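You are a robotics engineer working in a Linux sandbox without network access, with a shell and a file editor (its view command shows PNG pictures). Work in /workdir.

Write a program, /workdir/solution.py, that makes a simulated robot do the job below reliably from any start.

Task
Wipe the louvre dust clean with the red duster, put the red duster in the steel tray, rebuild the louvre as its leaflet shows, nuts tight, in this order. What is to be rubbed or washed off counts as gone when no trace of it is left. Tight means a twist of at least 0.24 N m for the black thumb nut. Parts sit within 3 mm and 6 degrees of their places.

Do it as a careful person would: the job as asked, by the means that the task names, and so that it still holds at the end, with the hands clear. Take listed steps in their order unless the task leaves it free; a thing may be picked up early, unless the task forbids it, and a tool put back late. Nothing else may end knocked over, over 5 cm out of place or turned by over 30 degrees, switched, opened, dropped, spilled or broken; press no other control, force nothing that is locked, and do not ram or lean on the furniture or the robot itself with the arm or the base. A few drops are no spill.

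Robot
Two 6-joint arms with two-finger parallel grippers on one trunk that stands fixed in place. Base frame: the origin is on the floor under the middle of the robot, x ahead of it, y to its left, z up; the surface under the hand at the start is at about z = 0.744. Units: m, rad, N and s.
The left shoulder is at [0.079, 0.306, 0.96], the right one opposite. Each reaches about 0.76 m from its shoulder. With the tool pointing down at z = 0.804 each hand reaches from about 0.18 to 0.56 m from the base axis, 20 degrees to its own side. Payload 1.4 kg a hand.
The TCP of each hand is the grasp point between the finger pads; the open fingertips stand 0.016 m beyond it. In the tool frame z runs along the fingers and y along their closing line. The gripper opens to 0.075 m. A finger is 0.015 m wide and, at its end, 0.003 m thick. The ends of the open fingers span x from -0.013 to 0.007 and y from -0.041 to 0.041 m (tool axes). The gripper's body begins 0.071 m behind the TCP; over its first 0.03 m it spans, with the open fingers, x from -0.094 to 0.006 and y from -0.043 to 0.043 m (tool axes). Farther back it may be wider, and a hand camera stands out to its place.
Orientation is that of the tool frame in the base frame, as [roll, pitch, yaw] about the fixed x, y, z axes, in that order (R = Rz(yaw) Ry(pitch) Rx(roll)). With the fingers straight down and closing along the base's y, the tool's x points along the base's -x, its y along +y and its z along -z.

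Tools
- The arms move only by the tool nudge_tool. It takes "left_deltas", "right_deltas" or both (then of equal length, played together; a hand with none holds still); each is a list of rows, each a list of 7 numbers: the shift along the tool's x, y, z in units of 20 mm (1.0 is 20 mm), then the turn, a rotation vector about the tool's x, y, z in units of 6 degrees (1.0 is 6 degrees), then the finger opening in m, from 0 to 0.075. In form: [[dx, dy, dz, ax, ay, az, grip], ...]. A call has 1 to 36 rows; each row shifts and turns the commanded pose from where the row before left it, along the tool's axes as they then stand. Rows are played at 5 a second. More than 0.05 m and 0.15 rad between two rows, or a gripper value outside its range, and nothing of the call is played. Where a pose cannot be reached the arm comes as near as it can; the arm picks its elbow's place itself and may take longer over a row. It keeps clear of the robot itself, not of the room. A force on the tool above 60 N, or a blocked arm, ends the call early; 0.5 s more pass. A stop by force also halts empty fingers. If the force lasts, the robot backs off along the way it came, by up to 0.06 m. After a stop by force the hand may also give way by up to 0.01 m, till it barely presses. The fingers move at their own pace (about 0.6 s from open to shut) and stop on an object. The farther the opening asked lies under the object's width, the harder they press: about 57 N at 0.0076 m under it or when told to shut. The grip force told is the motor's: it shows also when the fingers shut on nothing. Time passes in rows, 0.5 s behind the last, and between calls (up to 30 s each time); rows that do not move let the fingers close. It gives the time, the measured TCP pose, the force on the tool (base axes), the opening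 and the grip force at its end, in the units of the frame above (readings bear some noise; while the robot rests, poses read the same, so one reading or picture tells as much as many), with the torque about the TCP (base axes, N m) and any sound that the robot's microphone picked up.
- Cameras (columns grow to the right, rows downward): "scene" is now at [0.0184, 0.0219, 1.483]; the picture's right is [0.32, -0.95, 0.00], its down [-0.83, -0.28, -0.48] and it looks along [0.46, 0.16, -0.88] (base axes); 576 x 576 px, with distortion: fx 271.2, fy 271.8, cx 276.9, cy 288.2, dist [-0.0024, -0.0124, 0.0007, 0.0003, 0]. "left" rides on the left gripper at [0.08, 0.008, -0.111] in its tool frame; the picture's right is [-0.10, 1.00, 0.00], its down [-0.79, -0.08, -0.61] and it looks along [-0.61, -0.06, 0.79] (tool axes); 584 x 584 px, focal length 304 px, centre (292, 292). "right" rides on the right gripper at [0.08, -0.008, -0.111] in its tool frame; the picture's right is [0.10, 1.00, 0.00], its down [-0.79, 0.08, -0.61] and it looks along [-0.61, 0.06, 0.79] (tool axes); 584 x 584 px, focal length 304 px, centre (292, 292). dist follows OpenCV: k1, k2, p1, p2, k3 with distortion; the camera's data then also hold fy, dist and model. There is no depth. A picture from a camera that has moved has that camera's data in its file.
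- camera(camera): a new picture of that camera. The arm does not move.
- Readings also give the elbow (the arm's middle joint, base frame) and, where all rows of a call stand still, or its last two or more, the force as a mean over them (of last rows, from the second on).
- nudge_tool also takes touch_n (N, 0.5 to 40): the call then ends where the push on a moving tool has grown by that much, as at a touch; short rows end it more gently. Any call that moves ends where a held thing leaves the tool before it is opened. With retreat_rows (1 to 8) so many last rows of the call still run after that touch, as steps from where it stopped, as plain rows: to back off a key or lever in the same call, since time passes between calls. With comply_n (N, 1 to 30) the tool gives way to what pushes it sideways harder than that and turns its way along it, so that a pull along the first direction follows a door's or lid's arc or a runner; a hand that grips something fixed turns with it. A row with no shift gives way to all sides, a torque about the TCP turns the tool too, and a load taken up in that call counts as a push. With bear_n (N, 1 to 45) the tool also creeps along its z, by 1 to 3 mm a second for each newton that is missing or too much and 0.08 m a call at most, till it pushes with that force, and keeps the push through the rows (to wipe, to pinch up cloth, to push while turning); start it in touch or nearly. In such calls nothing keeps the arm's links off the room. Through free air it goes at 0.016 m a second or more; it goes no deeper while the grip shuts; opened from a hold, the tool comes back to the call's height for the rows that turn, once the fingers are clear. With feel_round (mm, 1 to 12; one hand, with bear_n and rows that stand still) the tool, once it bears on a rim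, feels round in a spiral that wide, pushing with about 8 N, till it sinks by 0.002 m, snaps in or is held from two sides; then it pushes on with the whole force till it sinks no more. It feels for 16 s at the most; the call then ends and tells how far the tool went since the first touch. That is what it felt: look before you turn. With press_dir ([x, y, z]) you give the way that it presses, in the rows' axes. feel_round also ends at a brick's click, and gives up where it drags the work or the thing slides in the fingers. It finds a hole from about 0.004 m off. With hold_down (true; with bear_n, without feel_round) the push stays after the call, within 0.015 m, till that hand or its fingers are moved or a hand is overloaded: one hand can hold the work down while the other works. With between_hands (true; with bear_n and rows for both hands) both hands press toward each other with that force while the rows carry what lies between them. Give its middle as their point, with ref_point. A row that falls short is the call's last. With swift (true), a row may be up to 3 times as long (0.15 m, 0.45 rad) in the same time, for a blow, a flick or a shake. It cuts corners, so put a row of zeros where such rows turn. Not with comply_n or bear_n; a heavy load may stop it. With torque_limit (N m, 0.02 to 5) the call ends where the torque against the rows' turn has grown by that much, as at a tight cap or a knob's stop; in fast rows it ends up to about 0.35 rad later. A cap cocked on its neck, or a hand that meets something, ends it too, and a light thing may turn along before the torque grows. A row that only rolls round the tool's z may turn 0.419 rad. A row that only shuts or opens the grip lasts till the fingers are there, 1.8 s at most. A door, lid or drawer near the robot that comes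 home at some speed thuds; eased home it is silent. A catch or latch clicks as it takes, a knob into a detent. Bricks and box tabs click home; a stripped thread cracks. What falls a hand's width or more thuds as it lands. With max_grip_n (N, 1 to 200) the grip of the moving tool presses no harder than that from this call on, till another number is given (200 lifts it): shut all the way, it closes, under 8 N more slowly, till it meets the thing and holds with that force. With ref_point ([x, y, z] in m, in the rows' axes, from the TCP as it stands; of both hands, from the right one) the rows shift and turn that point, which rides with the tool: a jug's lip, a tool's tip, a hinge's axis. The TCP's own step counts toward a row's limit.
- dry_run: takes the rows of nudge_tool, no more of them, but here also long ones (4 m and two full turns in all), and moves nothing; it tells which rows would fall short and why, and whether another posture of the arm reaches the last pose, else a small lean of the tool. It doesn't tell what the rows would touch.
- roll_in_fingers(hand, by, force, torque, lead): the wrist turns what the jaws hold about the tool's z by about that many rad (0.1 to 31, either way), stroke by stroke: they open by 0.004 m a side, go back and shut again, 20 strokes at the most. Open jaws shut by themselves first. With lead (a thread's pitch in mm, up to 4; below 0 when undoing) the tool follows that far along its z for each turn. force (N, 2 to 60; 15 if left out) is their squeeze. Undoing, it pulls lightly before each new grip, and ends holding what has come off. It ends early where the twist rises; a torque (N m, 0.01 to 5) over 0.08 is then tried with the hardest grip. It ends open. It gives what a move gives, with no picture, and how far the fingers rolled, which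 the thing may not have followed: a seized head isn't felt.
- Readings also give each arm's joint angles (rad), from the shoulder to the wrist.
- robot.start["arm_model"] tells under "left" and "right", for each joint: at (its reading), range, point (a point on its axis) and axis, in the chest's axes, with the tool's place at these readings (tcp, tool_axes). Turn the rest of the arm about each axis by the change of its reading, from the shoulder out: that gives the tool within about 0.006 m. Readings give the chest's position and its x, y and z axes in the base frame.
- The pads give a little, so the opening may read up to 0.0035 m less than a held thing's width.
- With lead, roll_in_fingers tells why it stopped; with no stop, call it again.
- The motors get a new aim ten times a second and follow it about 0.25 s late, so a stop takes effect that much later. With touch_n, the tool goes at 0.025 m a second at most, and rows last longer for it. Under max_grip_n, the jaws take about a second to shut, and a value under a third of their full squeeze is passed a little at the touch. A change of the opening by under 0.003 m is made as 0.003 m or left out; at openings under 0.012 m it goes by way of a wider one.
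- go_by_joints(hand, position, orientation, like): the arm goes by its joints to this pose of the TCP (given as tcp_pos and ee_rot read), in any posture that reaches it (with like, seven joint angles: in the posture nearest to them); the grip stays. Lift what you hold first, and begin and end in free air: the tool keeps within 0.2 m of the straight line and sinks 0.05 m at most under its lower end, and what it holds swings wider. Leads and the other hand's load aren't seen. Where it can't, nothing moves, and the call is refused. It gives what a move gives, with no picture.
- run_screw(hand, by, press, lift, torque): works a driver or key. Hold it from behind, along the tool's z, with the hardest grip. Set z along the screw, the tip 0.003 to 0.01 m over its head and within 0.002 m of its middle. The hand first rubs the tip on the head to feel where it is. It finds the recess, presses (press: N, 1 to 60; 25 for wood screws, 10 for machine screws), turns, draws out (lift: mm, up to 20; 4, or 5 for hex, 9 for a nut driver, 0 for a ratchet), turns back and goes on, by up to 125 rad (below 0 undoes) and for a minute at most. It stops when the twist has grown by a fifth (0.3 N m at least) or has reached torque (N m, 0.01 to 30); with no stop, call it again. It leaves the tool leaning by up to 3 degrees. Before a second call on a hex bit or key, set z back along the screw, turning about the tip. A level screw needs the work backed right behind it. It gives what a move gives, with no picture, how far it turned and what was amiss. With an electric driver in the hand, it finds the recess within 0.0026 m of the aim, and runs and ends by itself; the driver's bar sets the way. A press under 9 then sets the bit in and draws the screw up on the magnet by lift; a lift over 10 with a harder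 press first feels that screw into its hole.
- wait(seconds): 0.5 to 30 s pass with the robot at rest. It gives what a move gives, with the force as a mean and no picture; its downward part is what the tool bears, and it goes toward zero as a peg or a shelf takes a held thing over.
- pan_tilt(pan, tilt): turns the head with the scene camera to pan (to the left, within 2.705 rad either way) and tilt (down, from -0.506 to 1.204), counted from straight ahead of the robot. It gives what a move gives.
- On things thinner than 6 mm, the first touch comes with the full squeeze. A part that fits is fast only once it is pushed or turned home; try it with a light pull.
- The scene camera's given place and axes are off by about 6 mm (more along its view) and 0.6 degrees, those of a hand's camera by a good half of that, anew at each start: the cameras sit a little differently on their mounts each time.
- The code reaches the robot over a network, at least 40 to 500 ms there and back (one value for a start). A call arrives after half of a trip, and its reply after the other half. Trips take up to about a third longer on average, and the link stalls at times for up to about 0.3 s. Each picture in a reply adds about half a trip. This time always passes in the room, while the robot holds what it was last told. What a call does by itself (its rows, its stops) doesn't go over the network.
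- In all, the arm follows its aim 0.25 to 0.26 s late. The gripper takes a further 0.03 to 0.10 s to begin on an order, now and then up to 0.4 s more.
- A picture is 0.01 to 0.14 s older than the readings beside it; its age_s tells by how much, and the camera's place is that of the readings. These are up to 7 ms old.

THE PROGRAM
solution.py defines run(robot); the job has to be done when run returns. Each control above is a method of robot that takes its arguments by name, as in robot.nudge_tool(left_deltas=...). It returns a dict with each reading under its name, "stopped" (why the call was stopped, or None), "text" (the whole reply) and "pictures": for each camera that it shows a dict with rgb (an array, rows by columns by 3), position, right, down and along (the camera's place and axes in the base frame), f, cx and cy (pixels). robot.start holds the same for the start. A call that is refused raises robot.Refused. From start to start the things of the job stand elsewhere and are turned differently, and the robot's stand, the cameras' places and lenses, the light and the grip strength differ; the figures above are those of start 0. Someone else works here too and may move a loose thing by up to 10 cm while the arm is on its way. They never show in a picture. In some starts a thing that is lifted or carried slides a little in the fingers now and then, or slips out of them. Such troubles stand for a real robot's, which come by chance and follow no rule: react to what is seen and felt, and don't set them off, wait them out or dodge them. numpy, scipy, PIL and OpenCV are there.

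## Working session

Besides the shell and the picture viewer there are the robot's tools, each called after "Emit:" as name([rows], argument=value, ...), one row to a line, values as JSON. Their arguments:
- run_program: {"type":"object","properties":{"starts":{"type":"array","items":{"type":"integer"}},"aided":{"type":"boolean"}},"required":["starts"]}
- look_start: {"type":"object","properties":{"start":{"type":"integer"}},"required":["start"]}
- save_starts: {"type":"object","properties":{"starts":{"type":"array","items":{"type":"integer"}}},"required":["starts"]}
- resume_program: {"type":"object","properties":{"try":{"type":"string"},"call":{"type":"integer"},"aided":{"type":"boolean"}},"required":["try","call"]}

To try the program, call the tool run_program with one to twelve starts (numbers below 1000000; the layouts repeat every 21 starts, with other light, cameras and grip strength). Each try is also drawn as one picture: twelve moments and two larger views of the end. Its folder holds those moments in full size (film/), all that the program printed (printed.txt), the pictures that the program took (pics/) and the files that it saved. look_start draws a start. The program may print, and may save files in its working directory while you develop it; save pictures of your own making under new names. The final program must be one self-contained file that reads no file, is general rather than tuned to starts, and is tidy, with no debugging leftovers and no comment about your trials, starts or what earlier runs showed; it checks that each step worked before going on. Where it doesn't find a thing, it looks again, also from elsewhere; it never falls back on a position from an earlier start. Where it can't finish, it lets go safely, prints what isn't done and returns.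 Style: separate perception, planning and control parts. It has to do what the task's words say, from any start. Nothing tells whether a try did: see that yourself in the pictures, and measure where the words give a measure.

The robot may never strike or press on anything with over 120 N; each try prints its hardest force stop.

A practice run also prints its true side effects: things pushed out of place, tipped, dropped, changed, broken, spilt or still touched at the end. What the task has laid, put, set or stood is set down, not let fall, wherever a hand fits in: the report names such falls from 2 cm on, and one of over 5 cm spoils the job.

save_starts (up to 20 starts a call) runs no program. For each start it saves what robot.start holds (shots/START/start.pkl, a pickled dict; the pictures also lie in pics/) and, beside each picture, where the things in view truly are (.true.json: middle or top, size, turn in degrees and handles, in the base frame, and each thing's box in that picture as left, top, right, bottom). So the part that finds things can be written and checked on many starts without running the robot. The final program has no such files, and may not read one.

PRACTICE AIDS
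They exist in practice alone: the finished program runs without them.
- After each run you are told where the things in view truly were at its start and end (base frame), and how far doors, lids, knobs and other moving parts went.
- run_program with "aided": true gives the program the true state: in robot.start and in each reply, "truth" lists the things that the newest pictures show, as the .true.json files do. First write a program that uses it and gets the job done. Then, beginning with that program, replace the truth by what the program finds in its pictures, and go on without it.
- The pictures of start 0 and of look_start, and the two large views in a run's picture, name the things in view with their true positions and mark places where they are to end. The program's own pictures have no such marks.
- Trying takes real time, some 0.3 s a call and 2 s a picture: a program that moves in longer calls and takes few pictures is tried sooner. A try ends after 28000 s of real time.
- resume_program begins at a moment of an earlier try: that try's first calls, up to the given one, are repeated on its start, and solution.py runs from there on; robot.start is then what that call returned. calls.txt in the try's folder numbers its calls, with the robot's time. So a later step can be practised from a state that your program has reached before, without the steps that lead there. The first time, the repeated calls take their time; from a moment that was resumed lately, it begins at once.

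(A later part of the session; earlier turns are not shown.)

```bash
cd /workdir && cat src/50_finding.py src/60_room.py
```

```text
# ======================================================================================================
# Perception: finding things
# ======================================================================================================

BARE_FRAME = np.array([(u, v, 0) for u in range(-60, 61, 10) for v in (-158, -150, 150, 158)]
                      + [(u, v, 0) for u in (107, 113) for v in range(-150, 151, 10)]) * MM
BARE_TABLE = np.array([(u, v, -36) for u in (-135, -40, 0, 40, 225) for v in range(-110, 111, 10)]) * MM
WORK_AREA = (-0.22, 0.64, -0.72, 0.72)


def find_frame(picture):
    """The frame's pose in the base frame from a scene picture, or None."""
    view = TopView(picture, 0.744 - TABLE, (0.1, 0.8, -0.6, 0.8), 0.005)
    whiteness = picture.rgb.min(2)
    whiteness = np.clip(whiteness / np.percentile(view.read(whiteness)[view.seen], 95), 0, 1)
    rails = [(-103, -75, -165, 165), (75, 119, -165, 165), (-103, 158, -165, -132), (-103, 158, 132, 165)]
    places = view.matches(whiteness, rails, [(-130, 185, -190, 190)], span(45, 3) * DEG, 0.1, (20, 20), 4)
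    fits = [Fit(picture, FRAME, place, spread((0.6, 0.6, 2), (6, 6, 10))) for place in places]
    best = max(fits, key=lambda fit: fit.matched, default=None)
    return best.place if best and best.matched > 0.6 * best.total else None


def white_in(picture, screens):
    """The colour of the frame's top in this picture, or None if too little of it shows."""
    points = BARE_FRAME[picture.shows(BARE_FRAME, screens)]
    if len(points) < 12:
        return None
    colours = picture.read(picture.raw, picture.project(points))
    white = np.median(colours[colours.sum(1) >= np.median(colours.sum(1))], 0)
    return white / white.mean() if 60 < white.max() < 248 else None


def hue_of(picture):
    return np.dstack([picture.tone("green over red"), picture.tone("blue over green")])


def opened(mask, cells):
    return cv2.morphologyEx(mask.astype(np.uint8), cv2.MORPH_OPEN, np.ones((cells, cells), np.uint8)) > 0


def closed(mask, cells):
    return cv2.morphologyEx(mask.astype(np.uint8), cv2.MORPH_CLOSE, np.ones((cells, cells), np.uint8)) > 0


def largest_patch(mask):
    labels, count = ndimage.label(mask)
    return labels == np.bincount(labels[mask]).argmax() if count else mask


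def find_furniture(picture):
    """The table's extent, and blocks for the leaflet that leans on it behind the frame."""
    view = TopView(picture, TABLE, WORK_AREA, 0.004)
    hue = cv2.GaussianBlur(view.read(hue_of(picture)), (0, 0), 1)
    own_hue = np.median(picture.read(hue_of(picture), picture.project(BARE_TABLE[picture.shows(BARE_TABLE, FRAME_BLOCKS)])), 0)
    green = norm(hue - own_hue) < 0.42 * norm(own_hue)
    cells = view.points[opened(green & (view.points[..., 0] > -0.1), 5)]
    table = np.array([-0.16, np.percentile(cells[:, 0], 99.9), *np.percentile(cells[:, 1], [0.05, 99.95])])
    light = picture.tone("light")
    return table, find_leaflet(picture, light > 1.25 * np.median(view.read(light)[green]), max(table[1], 0.4))


def find_leaflet(picture, bright, far_edge):
    """A block for the leaflet, in a list that is empty if no leaflet is seen."""
    view = TopView(picture, TABLE, (0.19, far_edge, -0.6, 0.6), 0.008)
    feet = view.matches(bright, [(0, 140, -215, 215)], [(-40, 140, -270, 270)], span(30, 3) * DEG, 0.25, (60, 60), 2)
    fits = [Fit(picture, LEAFLET, foot @ LEAFLET_LEAN, spread((0.2, 2, 2), (10, 15, 1)), foot) for foot in feet]
    return [Box(fit.place @ pose([0.15, 0, 0.004]), (0.31, 0.445, 0.2)) for fit in sorted(fits, key=lambda fit: -fit.matched)[:1]]


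class Search:
    """How one kind of part is looked for: by its colour in a top view first, then by its edges."""

    def __init__(self, part, colour, least, level, count, step, border, yaws, leans=(0,)):
        self.part, self.colour, self.least, self.level, self.count = part, colour, least, level * MM, count
        self.step, self.yaws, self.leans = step * MM, yaws * DEG, leans
        length, width = part.size[:2] / 2 / MM
        self.inside = [(-length, length, -width, width)]
        self.around = [(-length - border, length + border, -width - border, width + border)]
        self.apart = (1.6 * length, max(1.6 * width, 12))

    def overlap(self, place, other):
        return (np.abs(place_of(inv(place) @ other)[:2]) < np.array(self.apart) * MM).all()

    def rough_places(self, picture, area):
        view = TopView(picture, self.level, area, 4 * self.step)
        if not view.seen.any():
            return []
        cells, reach = view.points[view.seen][:, :2], self.part.size[0] / 4 + 0.01
        low, high = np.maximum(cells.min(0) - reach, area[::2]), np.minimum(cells.max(0) + reach, area[1::2])
        view = TopView(picture, self.level, np.c_[low, high].ravel(), self.step, FRAME_BLOCKS)
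        return view.matches(picture.colour(self.colour), self.inside, self.around, self.yaws, self.least, self.apart, self.count + 4)

    def fit(self, picture, place):
        """The part fitted near a rough place. In a close view a long part has to show an end."""
        fit = Fit(picture, self.part, place, spread((0.1, 0.1, 1.2), (2 + 25 * self.part.size[0], 2 + self.step / MM / 2, 1)))
        if self.part is NUT or fit.share < 0.25 or norm(picture.eye - place_of(place)) > 0.5:
            return fit
        results = []
        for lean in self.leans:
            doubt = spread((len(self.leans) / 2, 0.1, 0.5), (0.5, 1.5, 0.7))
            place = Fit(picture, self.part, fit.place @ pose(rotation=rot_about(0, lean * DEG)), doubt).place
            place, plainness = by_ends(picture, self.part, place, self.part.tones + ["off table"], self.part.size[0] / 5)
            results.append((Fit(picture, self.part, place, doubt / 4), plainness))
        fit, plainness = max(results, key=lambda result: result[0].share + result[1])
        return fit if plainness > 0.5 else None

    def fits(self, picture, area):
        """All such parts within an area, the plainest first."""
        fits, found = filter(None, (self.fit(picture, place) for place in self.rough_places(picture, area))), []
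        for fit in sorted(filter(self.holds, fits), key=lambda fit: -fit.matched):
            if not any(self.overlap(other.place, fit.place) for other in found):
                found.append(fit)
        return found[:self.count]

    def holds(self, fit):
        """Whether a fit shows enough of the part's edges, its colour all along it and the table round it."""
        if fit.seen < 0.35 * fit.total or fit.share < 0.5:
            return False
        if not len(self.part.stand):
            ring = along_edges(ring_of(rectangle(*self.around[0])), 3 * MM)[0] - self.part.size[2] * UP
            green = fit.picture.share_of("table", apply(fit.place, ring))
            if green is not None and green < 0.4:
                return False
        points = apply(fit.place, self.part.top())
        shares = [fit.picture.share_of(self.colour, piece) for piece in np.split(points, 4)]
        shares = [share for share in shares if share is not None]
        return len(shares) > 1 and np.mean(shares) > self.least and min(shares) > 0.25 * np.mean(shares)


SEARCHES = {search.part: search for search in (
    Search(STRIP, "blue", 0.3, level=-18, count=2, step=4, border=14, yaws=span(40, 2)),
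    Search(VANE, "beige", 0.1, level=-2.5, count=9, step=2, border=6, yaws=span(30, 1.5), leans=(0, -18, 18)),
    Search(BAR, "grey", 0.25, level=-20, count=1, step=3, border=22, yaws=90 + span(60, 2)),
    Search(NUT, "black", 0.25, level=-23, count=4, step=2, border=12, yaws=np.zeros(1)))}


def find_tray(picture, area):
    """The tray's pose, or None. Of all that has its size, it alone is smooth inside, or else holds the duster."""
    view = TopView(picture, TABLE + 0.012, area, 0.004)
    length, width = TRAY.size[:2] / 2 / MM
    roughness = norm(np.dstack(np.gradient(np.log(cv2.GaussianBlur(view.read(picture.tone("light")), (0, 0), 0.7) + 10))))
    roughness[ndimage.binary_dilation(view.read(picture.colour("red")) > 0.5, iterations=2)] = 0
    for place in view.matches(picture.colour("steel") + 0.7 * picture.colour("red"), [(-length, length, -width, width)],
                              [(-length - 16, length + 16, -width - 16, width + 16)], span(88, 4) * DEG, 0.3, (100, 100), 4):
        floor = (np.abs(apply(inv(place), view.points)[..., :2]) < 0.3 * TRAY.size[:2]).all(-1)
        steel = picture.share_of("steel", view.points[TRAY.box(place).distance(view.points) < 0.001])
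        if view.seen[floor].mean() > 0.6 and np.median(roughness[floor & view.seen]) < 0.04 and steel and steel > 0.15:
            return raised(place, TABLE + TRAY.size[2] - view.z)
    return None


def find_duster(picture, area):
    """The points of the table that the duster covers and how far each lies from its hem, or None."""
    view = TopView(picture, TABLE + 0.015, area, 0.004)
    red = largest_patch(closed(opened((view.read(picture.colour("red")) > 0.5) & view.seen, 3), 5))
    if red.sum() * view.step ** 2 < 0.004:
        return None
    return view.points[red], ndimage.distance_transform_edt(ndimage.binary_fill_holes(red))[red] * view.step


BAND = np.stack(grid(np.arange(123, 151, 1.5), np.arange(-102, 103, 1.5), [0]), -1) * MM
BAND = BAND[np.abs(BAND[:, 1]) < 0.085 + 0.7 * (BAND[:, 0] - 0.119)]


def dust_in(picture):
    """For each point of the blue band: whether it is seen steeply enough to judge it, and whether it is dusty."""
    pixels = picture.project(BAND)
    near_duster = cv2.dilate(opened(picture.colour("red") > 0.3, 3).astype(np.float32), np.ones((15, 15)))
    steep = picture.eye[2] > 0.6 * norm(picture.eye - BAND)
    seen = picture.shows(BAND) & steep & (picture.read(near_duster, pixels) == 0)
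    if seen.sum() < 60:
        return seen & False, seen & False
    tan = picture.read(cv2.GaussianBlur(-hue_of(picture).sum(2), (0, 0), 1.5), pixels)
    return seen, seen & (tan > min(np.percentile(tan[seen], 40) + 0.2, -0.12))


class Thing:
    """A part and where it was last seen."""

    def __init__(self, part, place, fitted=False):
        self.part, self.place, self.fitted = part, place, fitted
        self.stand = [] if self.on_frame else part.stand_under(place)

    def box(self, margin=0.0):
        return self.part.box(self.place, margin)

    def moved(self, way):
        return Thing(self.part, shifted(self.place, way))

    @property
    def on_frame(self):
        u, v, z = place_of(self.place)
        return self.part in SEARCHES and -0.11 < u < 0.16 and abs(v) < 0.165 and z > -0.008

    def is_same_as(self, other):
        search = SEARCHES.get(self.part)
        return search is None or search.count == 1 or search.overlap(self.place, other.place)


class Cloth(Thing):
    def __init__(self, points, hem_distances):
        super().__init__(DUSTER, pose([*points.mean(0)[:2], TABLE + DUSTER.size[2]]))
        self.points, self.hem_distances = points, hem_distances

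    def moved(self, way):
        return Cloth(self.points + way, self.hem_distances)

    def lies_in(self, tray):
        local = apply(inv(tray.place), self.points)[:, :2]
        return (np.abs(local) < TRAY.size[:2] / 2 + 0.008).all(1).mean() > 0.85 and norm(local.mean(0)) < 0.035


def upright(part, place):
    """The pose that a leaning part takes when it is set upright."""
    foot = apply(place, [-0.7 * part.size[2] * UP])[0]
    return flat_pose(foot[0], foot[1], place[2, 3], yaw_of(place))


def things_in(picture, part, area):
    if part is DUSTER:
        cloth = find_duster(picture, area)
        return [] if cloth is None else [Cloth(*cloth)]
    if part is TRAY:
        place = find_tray(picture, area)
        return [] if place is None else [Thing(TRAY, place)]
    return [Thing(part, upright(part, fit.place)) for fit in SEARCHES[part].fits(picture, area)]


def ends_of(part, place):
    return apply(place, np.outer([-0.5, 0.5], [part.size[0], 0, 0]))


def fit_to_views(pictures, part, place, doubt, **options):
    """One pose that suits several pictures, and the share of the part's edges that they show there."""
    for picture in pictures:
        fit = Fit(picture, part, place, doubt, **options)
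        place, doubt = fit.place, np.linalg.inv(np.linalg.inv(doubt) + fit.information / 4) + spread(0.05, 0.15)
    fits = [Fit(picture, part, place, spread((0.3, 0.1, 0.1), 0.3), **options) for picture in pictures]
    return place, np.mean([fit.share if fit.seen > 0.15 * fit.total else 0.3 for fit in fits])


def seated_place(pictures, part, goal, misfits, tones, screens):
    """Where a part is seen that should be in its seat, or None. Either end may have missed by one of the misfits."""
    sunk = [Box(raised(block.middle, block.half[2] - 0.005), 2 * block.half) for block in FRAME_BLOCKS]
    results = []
    for near, far in itertools.product(np.vstack([np.zeros(3), *misfits]), repeat=2):
        if min(near[2], far[2]) > 0.015:
            continue
        _, yaw, pitch = (far - near) / part.size[0]
        missed = near.any() or far.any()
        place = goal @ pose((near + far) / 2, rot_about(2, yaw) @ rot_about(1, -pitch))
        doubt = spread((0.5, min(0.003 / part.size[0] / DEG, 1), 0.25 + 0.5 * missed), (0.7 + 2 * missed, 0.5 + missed, 2))
        place, share = fit_to_views(pictures, part, place, doubt, screens=sunk + screens, tones=tones)
        results.append((share - 0.06 * missed, place))
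    share, place = max(results, key=lambda result: result[0])
    coloured = part is not STRIP or any((picture.share_of("blue", apply(place, part.top())) or 0) > 0.2 for picture in pictures)
    return place if share > 0.3 and coloured else None


def held_place(picture, part, place, pads, tones, reach):
    """Where a part is seen in the fingers, or None. It may have slid, and a wide part shows if it has pivoted too."""
    results = []
    for pitch in (0, 4, -4, 8, -8):
        doubt = spread((0.3, 1.5 if pitch else 0.7, 0.1), (2.5 if part is NUT else 0.8, 0.4, 0.7))
        fit, plainness = Fit(picture, part, pads @ pose(rotation=rot_about(1, pitch * DEG)) @ inv(pads) @ place, doubt, tones=tones), 1
        if part is not NUT:
            guess, plainness = by_ends(picture, part, fit.place, tones, reach)
            fit = Fit(picture, part, guess, doubt / 2, tones=tones)
        results.append((fit.share + 0.3 * plainness - 0.04 * abs(pitch), fit))
        if results[0][1].share > 0.7 or part is not STRIP:
            break
    fit = max(results, key=lambda result: result[0])[1]
    return fit.place if fit.share > 0.5 else None


# ======================================================================================================
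# Planning: what stands in the room, and how to keep clear of it
# ======================================================================================================


class Room:
    """All that a hand must not run into, as blocks."""

    BODY_MARGIN = 0.006
    WRIST_RADIUS = 0.045

    def __init__(self, base):
        self.platform = Box(base @ pose([0.036, 0, 0.882]), (0.24, 0.83, 0.05))
        self.table = np.array([-0.15, 0.3, -0.4, 0.4])
        self.leaflet, self.idle_arm, self.things, self.bare_stands, self.held = [], [], [], [], None

    def all_of(self, part, fitted=False):
        return [thing for thing in self.things if thing.part is part and thing.fitted == fitted]

    def tall_blocks(self, without=()):
        """The leaflet, the robot itself, and the walls, which may begin right behind the table and to its left."""
        walls = [Box.between(-2, 2, self.table[3] + 0.01, 2, -1, 2), Box.between(self.table[1] + 0.01, 2, -2, 2, -1, 2)]
        return walls + self.leaflet + [self.platform] + [block for block in self.idle_arm if block not in without]

    def blocks(self, without=()):
        return self.tall_blocks(without) + self.low_blocks(without)

    def low_blocks(self, without=()):
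        loose = [thing.box() for thing in self.things if thing not in without and thing is not self.held]
        return FRAME_BLOCKS + STUD_BLOCKS + FRAME_FEET + loose + [box for _, box in self.bare_stands] + [box for thing in self.things for box in thing.stand]

    def all_but(self, part):
        """Blocks for all on the table that is known not to be a loose part of this kind."""
        others = [thing for thing in self.things if (thing.part is not part or thing.fitted) and thing.part is not DUSTER]
        stands = [box for thing in others if thing.part is not part for box in thing.stand]
        stands += [box for owner, box in self.bare_stands if owner is not part]
        return FRAME_BLOCKS + STUD_BLOCKS + FRAME_FEET + self.leaflet + stands + [thing.box(0.002) for thing in others]

    def area_round(self, point, reach):
        return np.clip(np.repeat(point[:2], 2) + reach * np.array([-1, 1, -1, 1]), np.repeat(self.table[::2], 2), np.repeat(self.table[1::2], 2))

    @staticmethod
    def distance(points, blocks, limit=0.07):
        """For each row of points, how near it comes to a block; nothing counts beyond the limit."""
        nearest = np.full(len(points), limit)
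        middles = points.mean(1)
        sizes = norm(points - middles[:, None]).max(1)
        for block in blocks:
            near = block.distance(middles) < sizes + nearest
            if near.any():
                nearest[near] = np.minimum(nearest[near], block.distance(points[near]).min(1))
        return nearest

    def clearance(self, tools, opening, without=(), load=None, table=True):
        """How far the hand, and the points of a load in tool axes, stay from everything at each pose."""
        fingers, body = Hand.skin(opening)
        fingers, body = apply(tools, fingers if load is None else np.vstack([fingers, load])), apply(tools, body)
        blocks = self.blocks(without)
        wrist = apply(tools, [Kinematics.TOOL_TO_WRIST, (-0.044, 0, -0.24)])
        gaps = [self.distance(fingers, blocks), self.distance(body, blocks) - self.BODY_MARGIN,
                self.distance(wrist, self.tall_blocks(without), 0.12) - self.WRIST_RADIUS, body[..., 2].min(1) - TABLE - self.BODY_MARGIN]
        return np.min(gaps + [fingers[..., 2].min(1) - TABLE] * table, 0)


def eased(count):
    return (1 - np.cos(np.pi * np.arange(1, count + 1) / count)) / 2


def route(room, calibration, start, goal, opening, load=None):
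    """Joint angles from start to goal, arched as little as keeps the hand clear; and how clear it stays."""
    shares = np.linspace(0, 1, 41)
    straight = start + np.outer(shares, goal - start)
    arch = np.sin(np.pi * shares)[:, None] ** 0.8
    best = None
    for lift, draw in ((0, 0), (0.08, 0), (0.16, 0), (0.16, 0.12), (0.3, 0.1), (0.3, 0.3), (0.45, 0.15), (0.5, 0.45), (0.7, 0.5)):
        path = straight + arch * [0, -lift, draw, lift - draw, 0, 0]
        path = np.clip(path, Kinematics.LOW + 0.02, Kinematics.HIGH - 0.02)
        tools = calibration.tool(path)
        gaps = room.clearance(tools, opening, load=load)
        travel = np.r_[0, np.cumsum(norm(np.diff(place_of(tools), axis=0)))]
        wanted = np.minimum(0.025, np.minimum(gaps[0] + 0.15 * travel, gaps[-1] + 0.15 * (travel[-1] - travel)))
        lack = (wanted - gaps).max()
        if best is None or lack < best[0] - 0.001:
            best = lack, path, gaps.min()
        if lack < 0.002:
            break
    return best[1:]


def parking_place(room, calibration):
    """The hand drawn in beside its shoulder, swung as far outward as the room allows."""
    kinematics = calibration.kinematics
    swings = kinematics.side * np.arange(90, -21, -10) * DEG
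    tools = pose(kinematics.root + np.c_[0.24 * np.cos(swings), 0.24 * np.sin(swings), np.full(len(swings), 0.03)],
                 tool_axes(swings, 5 * DEG))
    joints = kinematics.inverse(tools)
    gaps = np.minimum.accumulate(room.clearance(calibration.tool(joints), Hand.OPEN)[::-1])[::-1]
    return joints[np.argmax(gaps >= min(0.04, gaps.max()))]


def viewpoint(room, calibration, now, points, yaw=None, nearest=0.13, gap=0.03, load=None):
    """Joint angles from which the camera sees the points steeply and large; and a cost, infinite if there are none."""
    points = np.atleast_2d(points)
    middle = points.mean(0)
    outward = middle - place_of(calibration.root)
    heading = np.arctan2(outward[1], outward[0])
    yaws, tilts, distances, leads = grid(heading + span(105, 15) * DEG, np.arange(0, 46, 9) * DEG,
                                         nearest * 1.2 ** np.arange(7), np.array([8, 16, 24]) * DEG)
    axes = tool_axes(yaws, tilts)
    rays = (axes @ np.c_[-np.sin(leads), 0 * leads, np.cos(leads)][..., None])[..., 0]
    tools = pose(middle - rays * distances[:, None] - axes @ place_of(calibration.mount), axes)
    joints = calibration.rough_joints(tools)
    seen = apply(inv(tools @ calibration.mount), points)
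    seen = seen[..., :2] / np.maximum(seen[..., 2:], 1e-3)
    missed = ((np.abs(seen[..., 0]) > 0.88) | (seen[..., 1] < -0.88) | (seen[..., 1] > -0.17)).mean(1)
    costs = 1.5 * (tilts + leads) ** 2 + 1.5 * np.log(distances / nearest) + 8 * missed + 0.15 * norm(joints - now)
    costs += 0.2 * np.abs(yaws - heading) if yaw is None else np.abs(wrap(yaws - yaw))
    costs[(calibration.kinematics.slack(joints) < 0.08) | (norm(place_of(tools)[:, :2] - place_of(calibration.root)[:2]) < 0.17)] = np.inf
    for batch in np.array_split(np.argsort(costs)[:np.isfinite(costs).sum()], 12):
        clear = batch[room.clearance(tools[batch], Hand.OPEN, load=load) > gap] if len(batch) else batch
        if len(clear):
            return joints[clear[0]], costs[clear[0]]
    return None, np.inf
```

```bash
cd /workdir && cat src/65_grasps.py src/70_arm.py
```

```text
# ======================================================================================================
# Planning: how to hold a part
# ======================================================================================================


class Grip:
    """How one kind of part may be held: how far from its middle, with how much room, how hard, at what roll and depth.

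    The hand may roll aside to reach farther: a little for a part that goes straight to its seat, more for one that
    is only put down elsewhere. A tall part then squares up between the pads, a wide one stays as it lies.
    """

    PAD = np.array([-0.5, 0, 11]) * MM
    TILTS = np.arange(-10, 41, 5) * DEG

    def __init__(self, part, offsets, room, force, ways, rough_ways=(), turns=2):
        self.part, self.force, self.depth = part, force, ways[0][1] * MM
        self.ways, self.rough_ways = (sorted({(side * roll * DEG, depth * MM) for roll, depth in pairs for side in (-1, 1)})
                                      for pairs in (ways, [*ways, *rough_ways]))
        self.opening, self.squares_up = part.size[1] + room * MM, part.size[2] > part.size[1]
        self.turns = pose(rotation=rot_about(2, np.arange(turns) * 2 * np.pi / turns))
        self.offsets, self.tilts = grid(np.array(offsets) * MM, self.TILTS)
        self.costs = 2 * (self.tilts - 8 * DEG) ** 2 + 4 * np.maximum(-self.tilts, 0) + np.abs(self.offsets - self.offsets[0]) / 0.04

    def between_pads(self, place, opening):
        """The part's pose in tool axes once the pads have shut on it. The opening tells how far it has squared up."""
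        width, height = self.part.size[1:]
        along, roll = place[:3, 0] * [1, 0, 1] / np.hypot(place[0, 0], place[2, 0]), place[1, 2]
        if self.squares_up:
            roll = np.sign(roll) * np.clip((opening - width) / (0.8 * height), 0, abs(roll))
        up = np.sign(place[1, 1]) * np.cross(along, (0, 1, 0)) * np.sqrt(1 - roll ** 2) + (0, roll, 0)
        return pose([place[0, 3], roll * height / 2, place[2, 3]], np.c_[along, np.cross(up, along), up])

    def holds(self, roll=0.0, depth=None):
        """The tool's poses in the part's axes."""
        axes = tool_axes(0.0, self.tilts, roll)
        tips = np.vstack(Hand.fingers(Hand.FINGER_BLOCKS[0], self.part.size[1]))
        position = np.outer(self.offsets, [-1, 0, 0]) - axes @ self.PAD
        position[:, 2] = -(depth or self.depth) - (axes @ tips.T)[:, 2].min(1)
        return pose(position, axes)


GRIPS = {grip.part: grip for grip in (
    Grip(VANE, offsets=(28, 15, 0, -15), room=18, force=200, ways=[(0, 21)]),
    Grip(BAR, offsets=(70, 98, 42, 122), room=15, force=200, ways=[(0, 13), (9, 13), (18, 14)], rough_ways=[(27, 14), (36, 14)]),
    Grip(STRIP, offsets=(72, 44, 14, 126, 140), room=14, force=200, ways=[(0, 9), (5, 11)], rough_ways=[(0, 6), (11, 13), (17, 16)]),
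    Grip(NUT, offsets=(0,), room=12, force=35, ways=[(0, 11)], turns=24))}
HOVER = 0.06


def hand_costs(room, calibration, tools, opening, without, hover=HOVER):
    """How awkward it is to come down to each tool pose; infinite where it cannot be done."""
    flat, without = tools.reshape(-1, 4, 4), [*without, *room.idle_arm]
    joints = calibration.rough_joints(np.stack([flat, raised(flat, hover)]))
    slack = calibration.kinematics.slack(joints).min(0)
    reached = (slack > 0.03) & (norm(place_of(flat)[:, :2] - place_of(calibration.root)[:2]) > 0.16)
    costs = np.where(reached, 1.5 * soft(-slack, -0.25, 0) ** 2 + 0.2 * joints[0, :, 5] ** 2, np.inf)
    if reached.any():
        gaps = np.min([room.clearance(raised(flat[reached], height), opening, without, table=False)
                       for height in (0, 0.015, hover)], 0)
        costs[reached] += np.where(gaps > 0.0005, 3 * soft(-gaps, -0.007, 0) ** 2, np.inf)
    return costs.reshape(tools.shape[:-2])


class Grasp:
    """The best way for one arm to take a thing so that it can be set down at one of the goals."""

    def __init__(self, room, arm, thing, goals, rough=False):
        self.arm, self.thing, self.grip, self.cost = arm, thing, GRIPS[thing.part], np.inf
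        grip = self.grip
        goals = (np.array(goals)[:, None] @ grip.turns).reshape(-1, 4, 4)
        for roll, depth in grip.rough_ways if rough else grip.ways:
            holds, overhang = grip.holds(roll, depth), max(depth - thing.part.size[2], 0)
            ends = raised(goals[:, None] @ (grip.holds() if grip.squares_up else holds), max(0.003, overhang + 0.0015))
            here = hand_costs(room, arm.calibration, (thing.place @ grip.turns)[:, None] @ holds, grip.opening, [thing])
            there = hand_costs(room, arm.calibration, ends, thing.part.size[1] + 0.008, [thing])
            costs = here.min(0) + there.min(0) + grip.costs + 8 * abs(roll) + 3 * (depth < grip.depth)
            best = costs.argmin()
            if costs[best] < self.cost:
                self.cost, self.hold, self.overhang = costs[best], holds[best], overhang
                self.turn, self.goal = grip.turns[here[:, best].argmin()], goals[there[:, best].argmin()]

    @property
    def tool(self):
        return self.thing.place @ self.turn @ self.hold


def best_grasp(room, arms, things, goals, rough=False):
    """The cheapest grasp of any of the things, with a preference for the arm that is at work."""
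    return min((Grasp(room, arm, thing, goals, rough) for arm in arms for thing in things),
               key=lambda grasp: grasp.cost + 0.8 * grasp.arm.parked)


def free_spots(room, calibrations, room_needed, without=(), most=4):
    """A few bare places on the table, well apart from each other and as handy as can be for all these arms."""
    points = np.stack(grid(np.arange(-0.08, 0.31, 0.02), span(0.54, 0.02), [TABLE]), -1)
    blocks = room.leaflet + room.low_blocks(without) + [Box.between(-0.1, 0.1, -0.15, 0.15, TABLE, 0)]
    points = points[room.distance(points[:, None], blocks, 1.0) > room_needed]
    costs = np.max([np.abs(norm((points - place_of(calibration.root))[:, :2]) - 0.38) for calibration in calibrations], 0)
    spots = []
    for point in points[np.argsort(costs + 0.3 * norm(points))]:
        if len(spots) < most and all(norm(point - spot) > 0.06 for spot in spots):
            spots.append(point)
    return spots


def stopovers(room, arms, part, goals):
    """Places where a part can be put down on its way, and from which a hand gets it to one of the goals."""
    if part is NUT:
        places = [pose(spot + NUT.size[2] * UP) for spot in free_spots(room, [arm.calibration for arm in arms], 0.035, most=6)]
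    else:
        shifts = {STRIP: (0, -0.042, 0.042), BAR: (0,)}.get(part, ())
        places = [flat_pose(u, v, part.size[2], np.pi / 2) for u in (-0.04, 0.04) for v in shifts]
    return [place for place in places if np.isfinite(best_grasp(room, arms, [Thing(part, place)], goals).cost)]


def heading_to(calibration, point):
    outward = point - place_of(calibration.root)
    return np.arctan2(outward[1], outward[0])


def within_reach(calibration, tool):
    """The pose, drawn toward the shoulder as far as it takes to reach it."""
    inward = -rot_about(2, heading_to(calibration, place_of(tool)))[:, 0]
    tools = shifted(tool, np.outer(np.arange(0, 0.2, 0.005), inward))
    return tools[np.argmax(calibration.kinematics.slack(calibration.rough_joints(tools)) > 0.03)]


def lookout(room, calibration, tool, shifts, steeply=False):
    """The first pose, of those shifted (ahead, aside, up) from a tool pose, that the open hand can take."""
    aside = np.cross(UP, np.cross(tool[:3, 1], UP))
    rights = (np.arcsin(-tool[2, 0]) - 8 * DEG) * np.array([1, 0.5, 0] if steeply else [0])
    tools = np.vstack([shifted(tool @ pose(rotation=rot_about(1, right)), np.array(shifts) * MM @ [np.cross(aside, UP), aside, UP])
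                       for right in rights])
    fine = calibration.kinematics.slack(calibration.rough_joints(tools)) > 0.03
    fine &= room.clearance(tools, Hand.OPEN) > 0.012
    return tools[fine.argmax()] if fine.any() else within_reach(calibration, raised(tool, HOVER))


class Turning:
    """The longest stroke in which an arm can turn a nut that sits on its stud."""

    OPENING = 0.04

    def __init__(self, room, arm, nut):
        self.arm, self.place, self.cost = arm, pose(place_of(nut.place)), np.inf
        yaws = heading_to(arm.calibration, place_of(nut.place)) + span(110, 5) * DEG
        holds = raised(GRIPS[NUT].holds(), 0.0015)
        tools = (self.place @ flat_pose(0, 0, 0, yaws))[:, None] @ holds
        free = hand_costs(room, arm.calibration, tools, self.OPENING, [nut] + room.all_of(STRIP, fitted=True)) < 3
        for hold, tilt, column in zip(holds, Grip.TILTS, free.T):
            stroke = yaws[largest_patch(column)]
            stroke = stroke[np.abs(stroke - np.median(stroke)) < 85 * DEG] if len(stroke) else stroke
            cost = 3 / np.ptp(stroke) + 3 * tilt ** 2 + (tilt < 0) if len(stroke) > 6 else np.inf
            if cost < self.cost:
                self.cost, self.hold, self.first, self.last = cost, hold, stroke[-1], stroke[0]

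    def tools(self, yaws):
        return self.place @ flat_pose(0, 0, 0, yaws) @ self.hold


def on_fingertips(points, axes):
    return pose(points - axes @ [0, 0, Hand.TIP], axes)


class Pinch:
    """The best way for an arm to pinch up the duster, as near its middle as it can."""

    OPENING = 0.05

    def __init__(self, room, arm, cloth):
        middle, heading = place_of(cloth.place), heading_to(arm.calibration, place_of(cloth.place))
        inner = cloth.points[cloth.hem_distances >= min(0.018, 0.7 * cloth.hem_distances.max())]
        aims = middle - np.outer(np.arange(0, 0.061, 0.015), rot_about(2, heading)[:, 0])
        spots = inner[norm(inner[:, None, :2] - aims[:, :2]).argmin(0)] * [1, 1, 0] + (TABLE + 0.002) * UP
        index, yaws, tilts = grid(range(len(spots)), heading + span(45, 15) * DEG, np.arange(0, 45, 4) * DEG)
        tools = on_fingertips(spots[index], tool_axes(yaws, tilts))
        under = [tray for tray in room.all_of(TRAY) if norm(place_of(tray.place) - middle) < 0.08]
        costs = hand_costs(room, arm.calibration, tools, self.OPENING, room.all_of(DUSTER) + under)
        costs += 2 * tilts ** 2 + (norm((spots[index] - middle)[:, :2]) / 0.03) ** 2
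        self.arm, self.cloth, self.tool, self.cost = arm, cloth, tools[costs.argmin()], costs.min()


def leaning(room, arm, points, without=()):
    """The tool axes with which the shut fingertips get best to all these points, and their cost."""
    points = np.array(points)
    farthest = points[norm(points - place_of(arm.calibration.root)).argmax()]
    yaws, tilts, spins = grid(heading_to(arm.calibration, farthest) + span(20, 20) * DEG, np.arange(0, 66, 5) * DEG, span(90, 45) * DEG)
    axes = tool_axes(yaws, tilts) @ rot_about(2, spins)
    without = [*without, *room.all_of(DUSTER), *room.all_of(TRAY)]
    costs = hand_costs(room, arm.calibration, on_fingertips(points[:, None], axes), 0.01, without)
    costs = costs.max(0) + 2 * tilts ** 2 + 0.3 * spins ** 2
    return axes[costs.argmin()], costs.min()


def is_free_way(room, thing, way):
    """Whether a nut or the duster can be slid this way over the table."""
    path = np.r_[place_of(thing.place)[:2], TABLE + 0.006] + np.outer(np.linspace(0, 1, 12), way)
    gaps, needed = room.distance(path[:, None], room.blocks([thing])), 0.015 if thing.part is NUT else 0.05
    return gaps.min() >= min(gaps[0] - 0.001, needed) and gaps[-1] > needed + 0.003


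class Drag:
    """How an arm can hook its shut fingers behind a nut, or into the duster, and draw it to where it is handy."""

    def __init__(self, room, arm, thing, is_handy, beyonds=(0.026, 0.02, 0.015)):
        self.arm, self.thing, self.cost = arm, thing, np.inf
        middle = np.r_[place_of(thing.place)[:2], TABLE + (0.007 if thing.part is NUT else 0.001)]
        turns, leans, spins, beyonds = grid(span(90, 15) * DEG, np.arange(0, 66, 4) * DEG, span(90, 45) * DEG, beyonds)
        yaws = heading_to(arm.calibration, middle) + turns
        inward, axes = -rot_about(2, yaws)[:, :, 0], tool_axes(yaws, leans) @ rot_about(2, spins)
        tools = on_fingertips(middle - inward * beyonds[:, None], axes) @ pose([0.003, 0, 0])
        costs = hand_costs(room, arm.calibration, tools, 0, [thing], hover=0.02)
        costs += leans ** 2 + 0.5 * turns ** 2 + 2 * np.cos(spins) ** 2 - 200 * beyonds
        options = []
        for turn, length in itertools.product(np.unique(turns), (0.035, 0.06, 0.09, 0.13, 0.17)):
            way = length * inward[turns == turn][0]
            best = np.flatnonzero((turns == turn) & np.isfinite(costs))
            if len(best) and is_free_way(room, thing, way):
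                ends = costs[best] + hand_costs(room, arm.calibration, shifted(tools[best], way), 0, [thing], hover=0.02)
                options.append((ends.min() + 10 * length, tools[best[ends.argmin()]], way))
        for cost, tool, way in sorted(options, key=lambda option: option[0]):
            if np.isfinite(cost) and is_handy(thing.moved(0.8 * way)):
                self.cost, self.tool, self.way = cost, tool, way * min(1, 0.07 / norm(way))
                break


def best_drag(room, arms, things, is_handy):
    return min((Drag(room, arm, thing, is_handy) for arm in arms for thing in things), key=lambda drag: drag.cost)


def is_out_of_reach(room, arms, nut):
    nearest = min(norm((place_of(nut.place) - place_of(arm.calibration.root))[:2]) for arm in arms)
    return nearest > 0.66 and all(np.isinf(Drag(room, arm, nut, lambda _: True, beyonds=[0.026]).cost) for arm in arms)


def rake_strokes(room, nut, is_handy):
    """Poses for a trim strip that slants down to the table behind a nut, each with the way that draws the nut to hand."""
    strokes, blocks = [], room.blocks([nut] + room.all_of(STRIP))
    for turn in rot_about(2, span(90, 15) * DEG):
        ways = [way for way in np.outer(np.arange(0.06, 0.23, 0.04), -turn[:, 0]) if is_free_way(room, nut, way)]
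        way = next((way for way in ways if is_handy(nut.moved(0.8 * way))), None)
        for pitch in () if way is None else np.array([19, 24, 30]) * DEG:
            end = np.r_[place_of(nut.place)[:2], TABLE] + (0.024 + NUT.size[2] / np.tan(pitch)) * turn[:, 0]
            place = pose(end, turn @ rot_about(1, pitch)) @ pose(STRIP.size * [-0.5, 0, 1])
            if room.distance(apply(shifted(place, np.outer([0, 0.5, 1], way)), STRIP.skin()), blocks).min() > 0.004:
                strokes.append((place, way - 0.012 * turn[:, 0]))
    return strokes


# ======================================================================================================
# Control: moving one arm
# ======================================================================================================


class Trouble(Exception):
    """A step did not go as it should."""


class Arm:
    """Plays joint paths as rows of nudge_tool and keeps track of the commanded pose.

    The joints stick a few millimetres short of their aim. Rocking them ever less about the aim
    brings them to rest on it.
    """

    ROW_SHIFT, ROW_TURN, ROWS = 0.045, 0.14, 36
    LAG = np.array([5, 13, 8, 7, 8, 8]) * 0.001
    STIFFNESS = np.array([250, 250, 250, 60, 30, 30])
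    ROCKING = np.array([0.6, 0, 0, 0, 1, 1])
    SETTLING = np.r_[np.linspace(0.022, 0.004, 8) * (-1) ** np.arange(8), 0]

    def __init__(self, robot, name, side):
        self.robot, self.name, self.kinematics = robot, name, Kinematics(side)
        self.calibration, self.whites, self.parked, self.lag = None, [], False, self.LAG
        self.take(robot.start)
        self.aim, self.grip = self.reading, Hand.OPEN
        self.told_mount = inv(self.reading) @ Picture(robot.start["pictures"][name]).told

    def take(self, reply):
        def value(key):
            return reply[f"{self.name}_{key}"]

        self.reading = pose(value("tcp_pos"), Rotation.from_euler("xyz", value("ee_rot")).as_matrix())
        self.q = self.kinematics.inverse(self.reading)
        self.opening, self.squeeze = value("gripper_width"), value("gripper_force")
        self.force, self.moment = np.array(value("wrist_force")), np.array(value("moment"))
        self.angles, self.stopped = value("joint angles"), reply["stopped"]

    @property
    def tool(self):
        return self.calibration.tool(self.q)

    @property
    def aimed_joints(self):
        return self.kinematics.inverse(self.aim)

    def links(self):
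        joints = apply(self.calibration.base(self.calibration.values), self.kinematics.chain(self.q)[0])
        return [(joints[i], joints[i + 1]) for i in (1, 2, 3)]

    def blocks(self):
        """The links and the hand, with some room round them."""
        hand = Box(self.tool @ pose([0.005, 0, 0.03]), (0.24, 0.15, 0.26))
        return [Box.round_line(a, b, 0.05) for a, b in self.links()] + [hand]

    def silhouette(self):
        """Convex sets of points that cover the arm in a picture."""
        ball = np.array([way for way in itertools.product((-1, 0, 1), repeat=3) if any(way)])
        ball = 0.058 * ball / norm(ball)[:, None]
        hand = Hand.blocks_in_view(self.opening) + [Hand.MOTOR.corners(), np.vstack([Hand.CAMERA.corners(), Hand.MOTOR.corners()[:4]])]
        return [np.vstack([a + ball, b + ball]) for a, b in self.links()] + [apply(self.tool, points) for points in hand]

    def rows_to(self, joints, grips, longest):
        aims, rows, last = self.kinematics.forward(joints), [], self.aim
        for aim, grip in zip(aims, grips):
            step = untwist(inv(last) @ aim)
            pieces = int(max(norm(step[3:]) / self.ROW_SHIFT, norm(step[:3]) / self.ROW_TURN) / longest) + 1
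            for piece in blend(last, aim, np.arange(1, pieces + 1) / pieces):
                step = untwist(inv(last) @ piece)
                rows.append(([*step[3:] / 0.02, *step[:3] / (6 * DEG), grip], piece))
                last = piece
        return rows

    def anchor(self):
        """Rows count from the commanded pose, which no reading tells and which the robot may shift. This sets it anew."""
        orientation = Rotation.from_matrix(self.aim[:3, :3]).as_euler("xyz")
        try:
            self.take(self.robot.go_by_joints(hand=self.name, position=place_of(self.aim).tolist(),
                                              orientation=orientation.tolist(), like=list(self.angles)))
        except self.robot.Refused:
            if norm(place_of(self.reading) - place_of(self.aim)) > 0.012:
                self.aim = self.reading

    def play(self, joints, grip=None, may_stop=False, **options):
        """Runs through joint angles, one row each. Tells whether all rows ran."""
        grips = np.broadcast_to(self.grip if grip is None else grip, len(joints)).clip(0, Hand.OPEN)
        rows = self.rows_to(np.asarray(joints), grips, 3 if options.get("swift") else 1)
        self.parked = False
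        for first in range(0, len(rows), self.ROWS):
            deltas, aims = zip(*rows[first:first + self.ROWS])
            try:
                self.take(self.robot.nudge_tool(**{f"{self.name}_deltas": np.round(deltas, 6).tolist()}, **options))
            except self.robot.Refused as refusal:
                raise Trouble(f"a move was refused: {refusal}") from None
            self.aim, self.grip = self.reading if self.stopped else aims[-1], deltas[-1][6]
            if self.stopped and may_stop:
                return False
            if self.stopped:
                raise Trouble(f"the {self.name} arm stopped: {self.stopped}")
        return True

    def paced(self, path, speed=1.0):
        """A dense joint path thinned out to rows that start and end gently."""
        steps = untwist(inv(self.kinematics.forward(path[:-1])) @ self.kinematics.forward(path[1:]))
        effort = np.r_[0, np.cumsum(np.maximum(norm(steps[:, 3:]) / self.ROW_SHIFT, norm(steps[:, :3]) / self.ROW_TURN) + 1e-9)]
        count = int(1.25 * effort[-1] / speed) + 2
        shares = 0.6 * np.arange(1, count + 1) / count + 0.4 * eased(count)
        return np.stack([np.interp(shares * effort[-1], effort, column) for column in path.T], 1)

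    def led(self, tools):
        """Rows through true poses, each joint's aim leading by as much as that joint lags."""
        joints = self.calibration.joints(tools)
        leads = [np.zeros(6)]
        for step in np.diff(np.vstack([self.q, joints]), axis=0):
            leads.append(np.clip(leads[-1] + step / 0.008, -1, 1))
        return joints + self.lag * leads[1:] * np.abs(leads[1:])

    def line(self, tool, step=0.005):
        way = untwist(inv(self.tool) @ tool)
        count = int(max(norm(way[3:]) / step, norm(way[:3]) / (6 * step))) + 1
        return self.led(blend(self.tool, tool, np.arange(1, count + 1) / count))

    def glide(self, tool, grip=None, step=0.005):
        """Moves straight to a true pose through free air, and learns from where the joints come to rest."""
        way = self.calibration.joints(tool) - self.q
        self.play(self.line(tool, step), grip)
        short = (self.calibration.joints(tool) - self.q) * np.sign(way)
        self.lag = np.clip(self.lag + 0.25 * np.clip(short, -0.006, 0.006) * (np.abs(way) > 0.025), 0.5 * self.LAG, 1.8 * self.LAG)

    def press(self, tool, step=0.005):
        """Moves straight toward a pose that something may keep it from reaching."""
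        self.play(self.line(tool, step))

    def miss(self, tool):
        """From a true pose to the tool's own: turn and shift, in the room's axes."""
        return np.r_[rotvec(self.tool[:3, :3] @ tool[:3, :3].T), place_of(self.tool) - place_of(tool)]

    def settle(self, tool, tolerance=0.0007, tries=4):
        """Rocks the joints that move the tool sideways, ever less, until they rest where this pose wants them."""
        joints = self.calibration.joints(tool)
        for _ in range(tries):
            aside = untwist(inv(tool) @ self.calibration.tool(np.where(self.ROCKING, self.q, joints)))
            if norm(aside[3:]) + 0.06 * norm(aside[:3]) < tolerance:
                break
            middle = np.where(self.ROCKING, joints, self.aimed_joints)
            self.play(middle + np.outer(self.SETTLING, self.ROCKING))

    def poise(self, tool, point, tolerance, tries=4):
        """Comes down to a pose until a point that rides with the tool is plumb above where it should be."""
        for attempt in range(tries):
            self.glide(raised(tool, 0.018), step=0.008)
            self.settle(raised(tool, 0.018), tolerance, 2)
            self.glide(tool)
            if norm((apply(self.tool, [point]) - apply(tool, [point]))[0, :2]) < tolerance * (1 + attempt / 4):
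                break

    def comb(self, tool, point, reach, force=3.5):
        """Bears down on a point of the tool and rubs it to and fro while creeping outward, so that no hole is missed."""
        count = 3 * int(2 * reach / 0.00075)
        track = np.c_[np.linspace(-reach, reach, count), (reach + 0.006) * np.cos(np.arange(count) * np.pi / 3)]
        tools = shifted(tool, track @ rot_about(2, heading_to(self.calibration, apply(tool, [point])[0]))[:, :2].T)
        self.play(self.led(raised(np.array([self.tool, tool, tools[0], tools[0]]), [0.005, 0.008, 0.008, 0.002])))
        joints = self.calibration.joints(tools)
        creep = np.sign(joints[-6:].sum(0) - joints[:6].sum(0)) * (self.ROCKING == 0)
        self.play(joints + self.lag * creep + force * self.kinematics.bearing_torques(self.q, point) / self.STIFFNESS)

    def drag(self, tool, way):
        """Sets the shut fingertips down, draws them along and lifts them off."""
        self.glide(raised(tool, 0.02), 0.0, step=0.008)
        self.settle(raised(tool, 0.02), 0.002)
        self.press(tool)
        self.press(shifted(tool, way), step=0.008)
        self.glide(within_reach(self.calibration, shifted(tool, 0.9 * way + HOVER * UP)), step=0.008)

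    def set_fingers(self, opening, force=200):
        self.play([self.aimed_joints], opening, max_grip_n=force)
```

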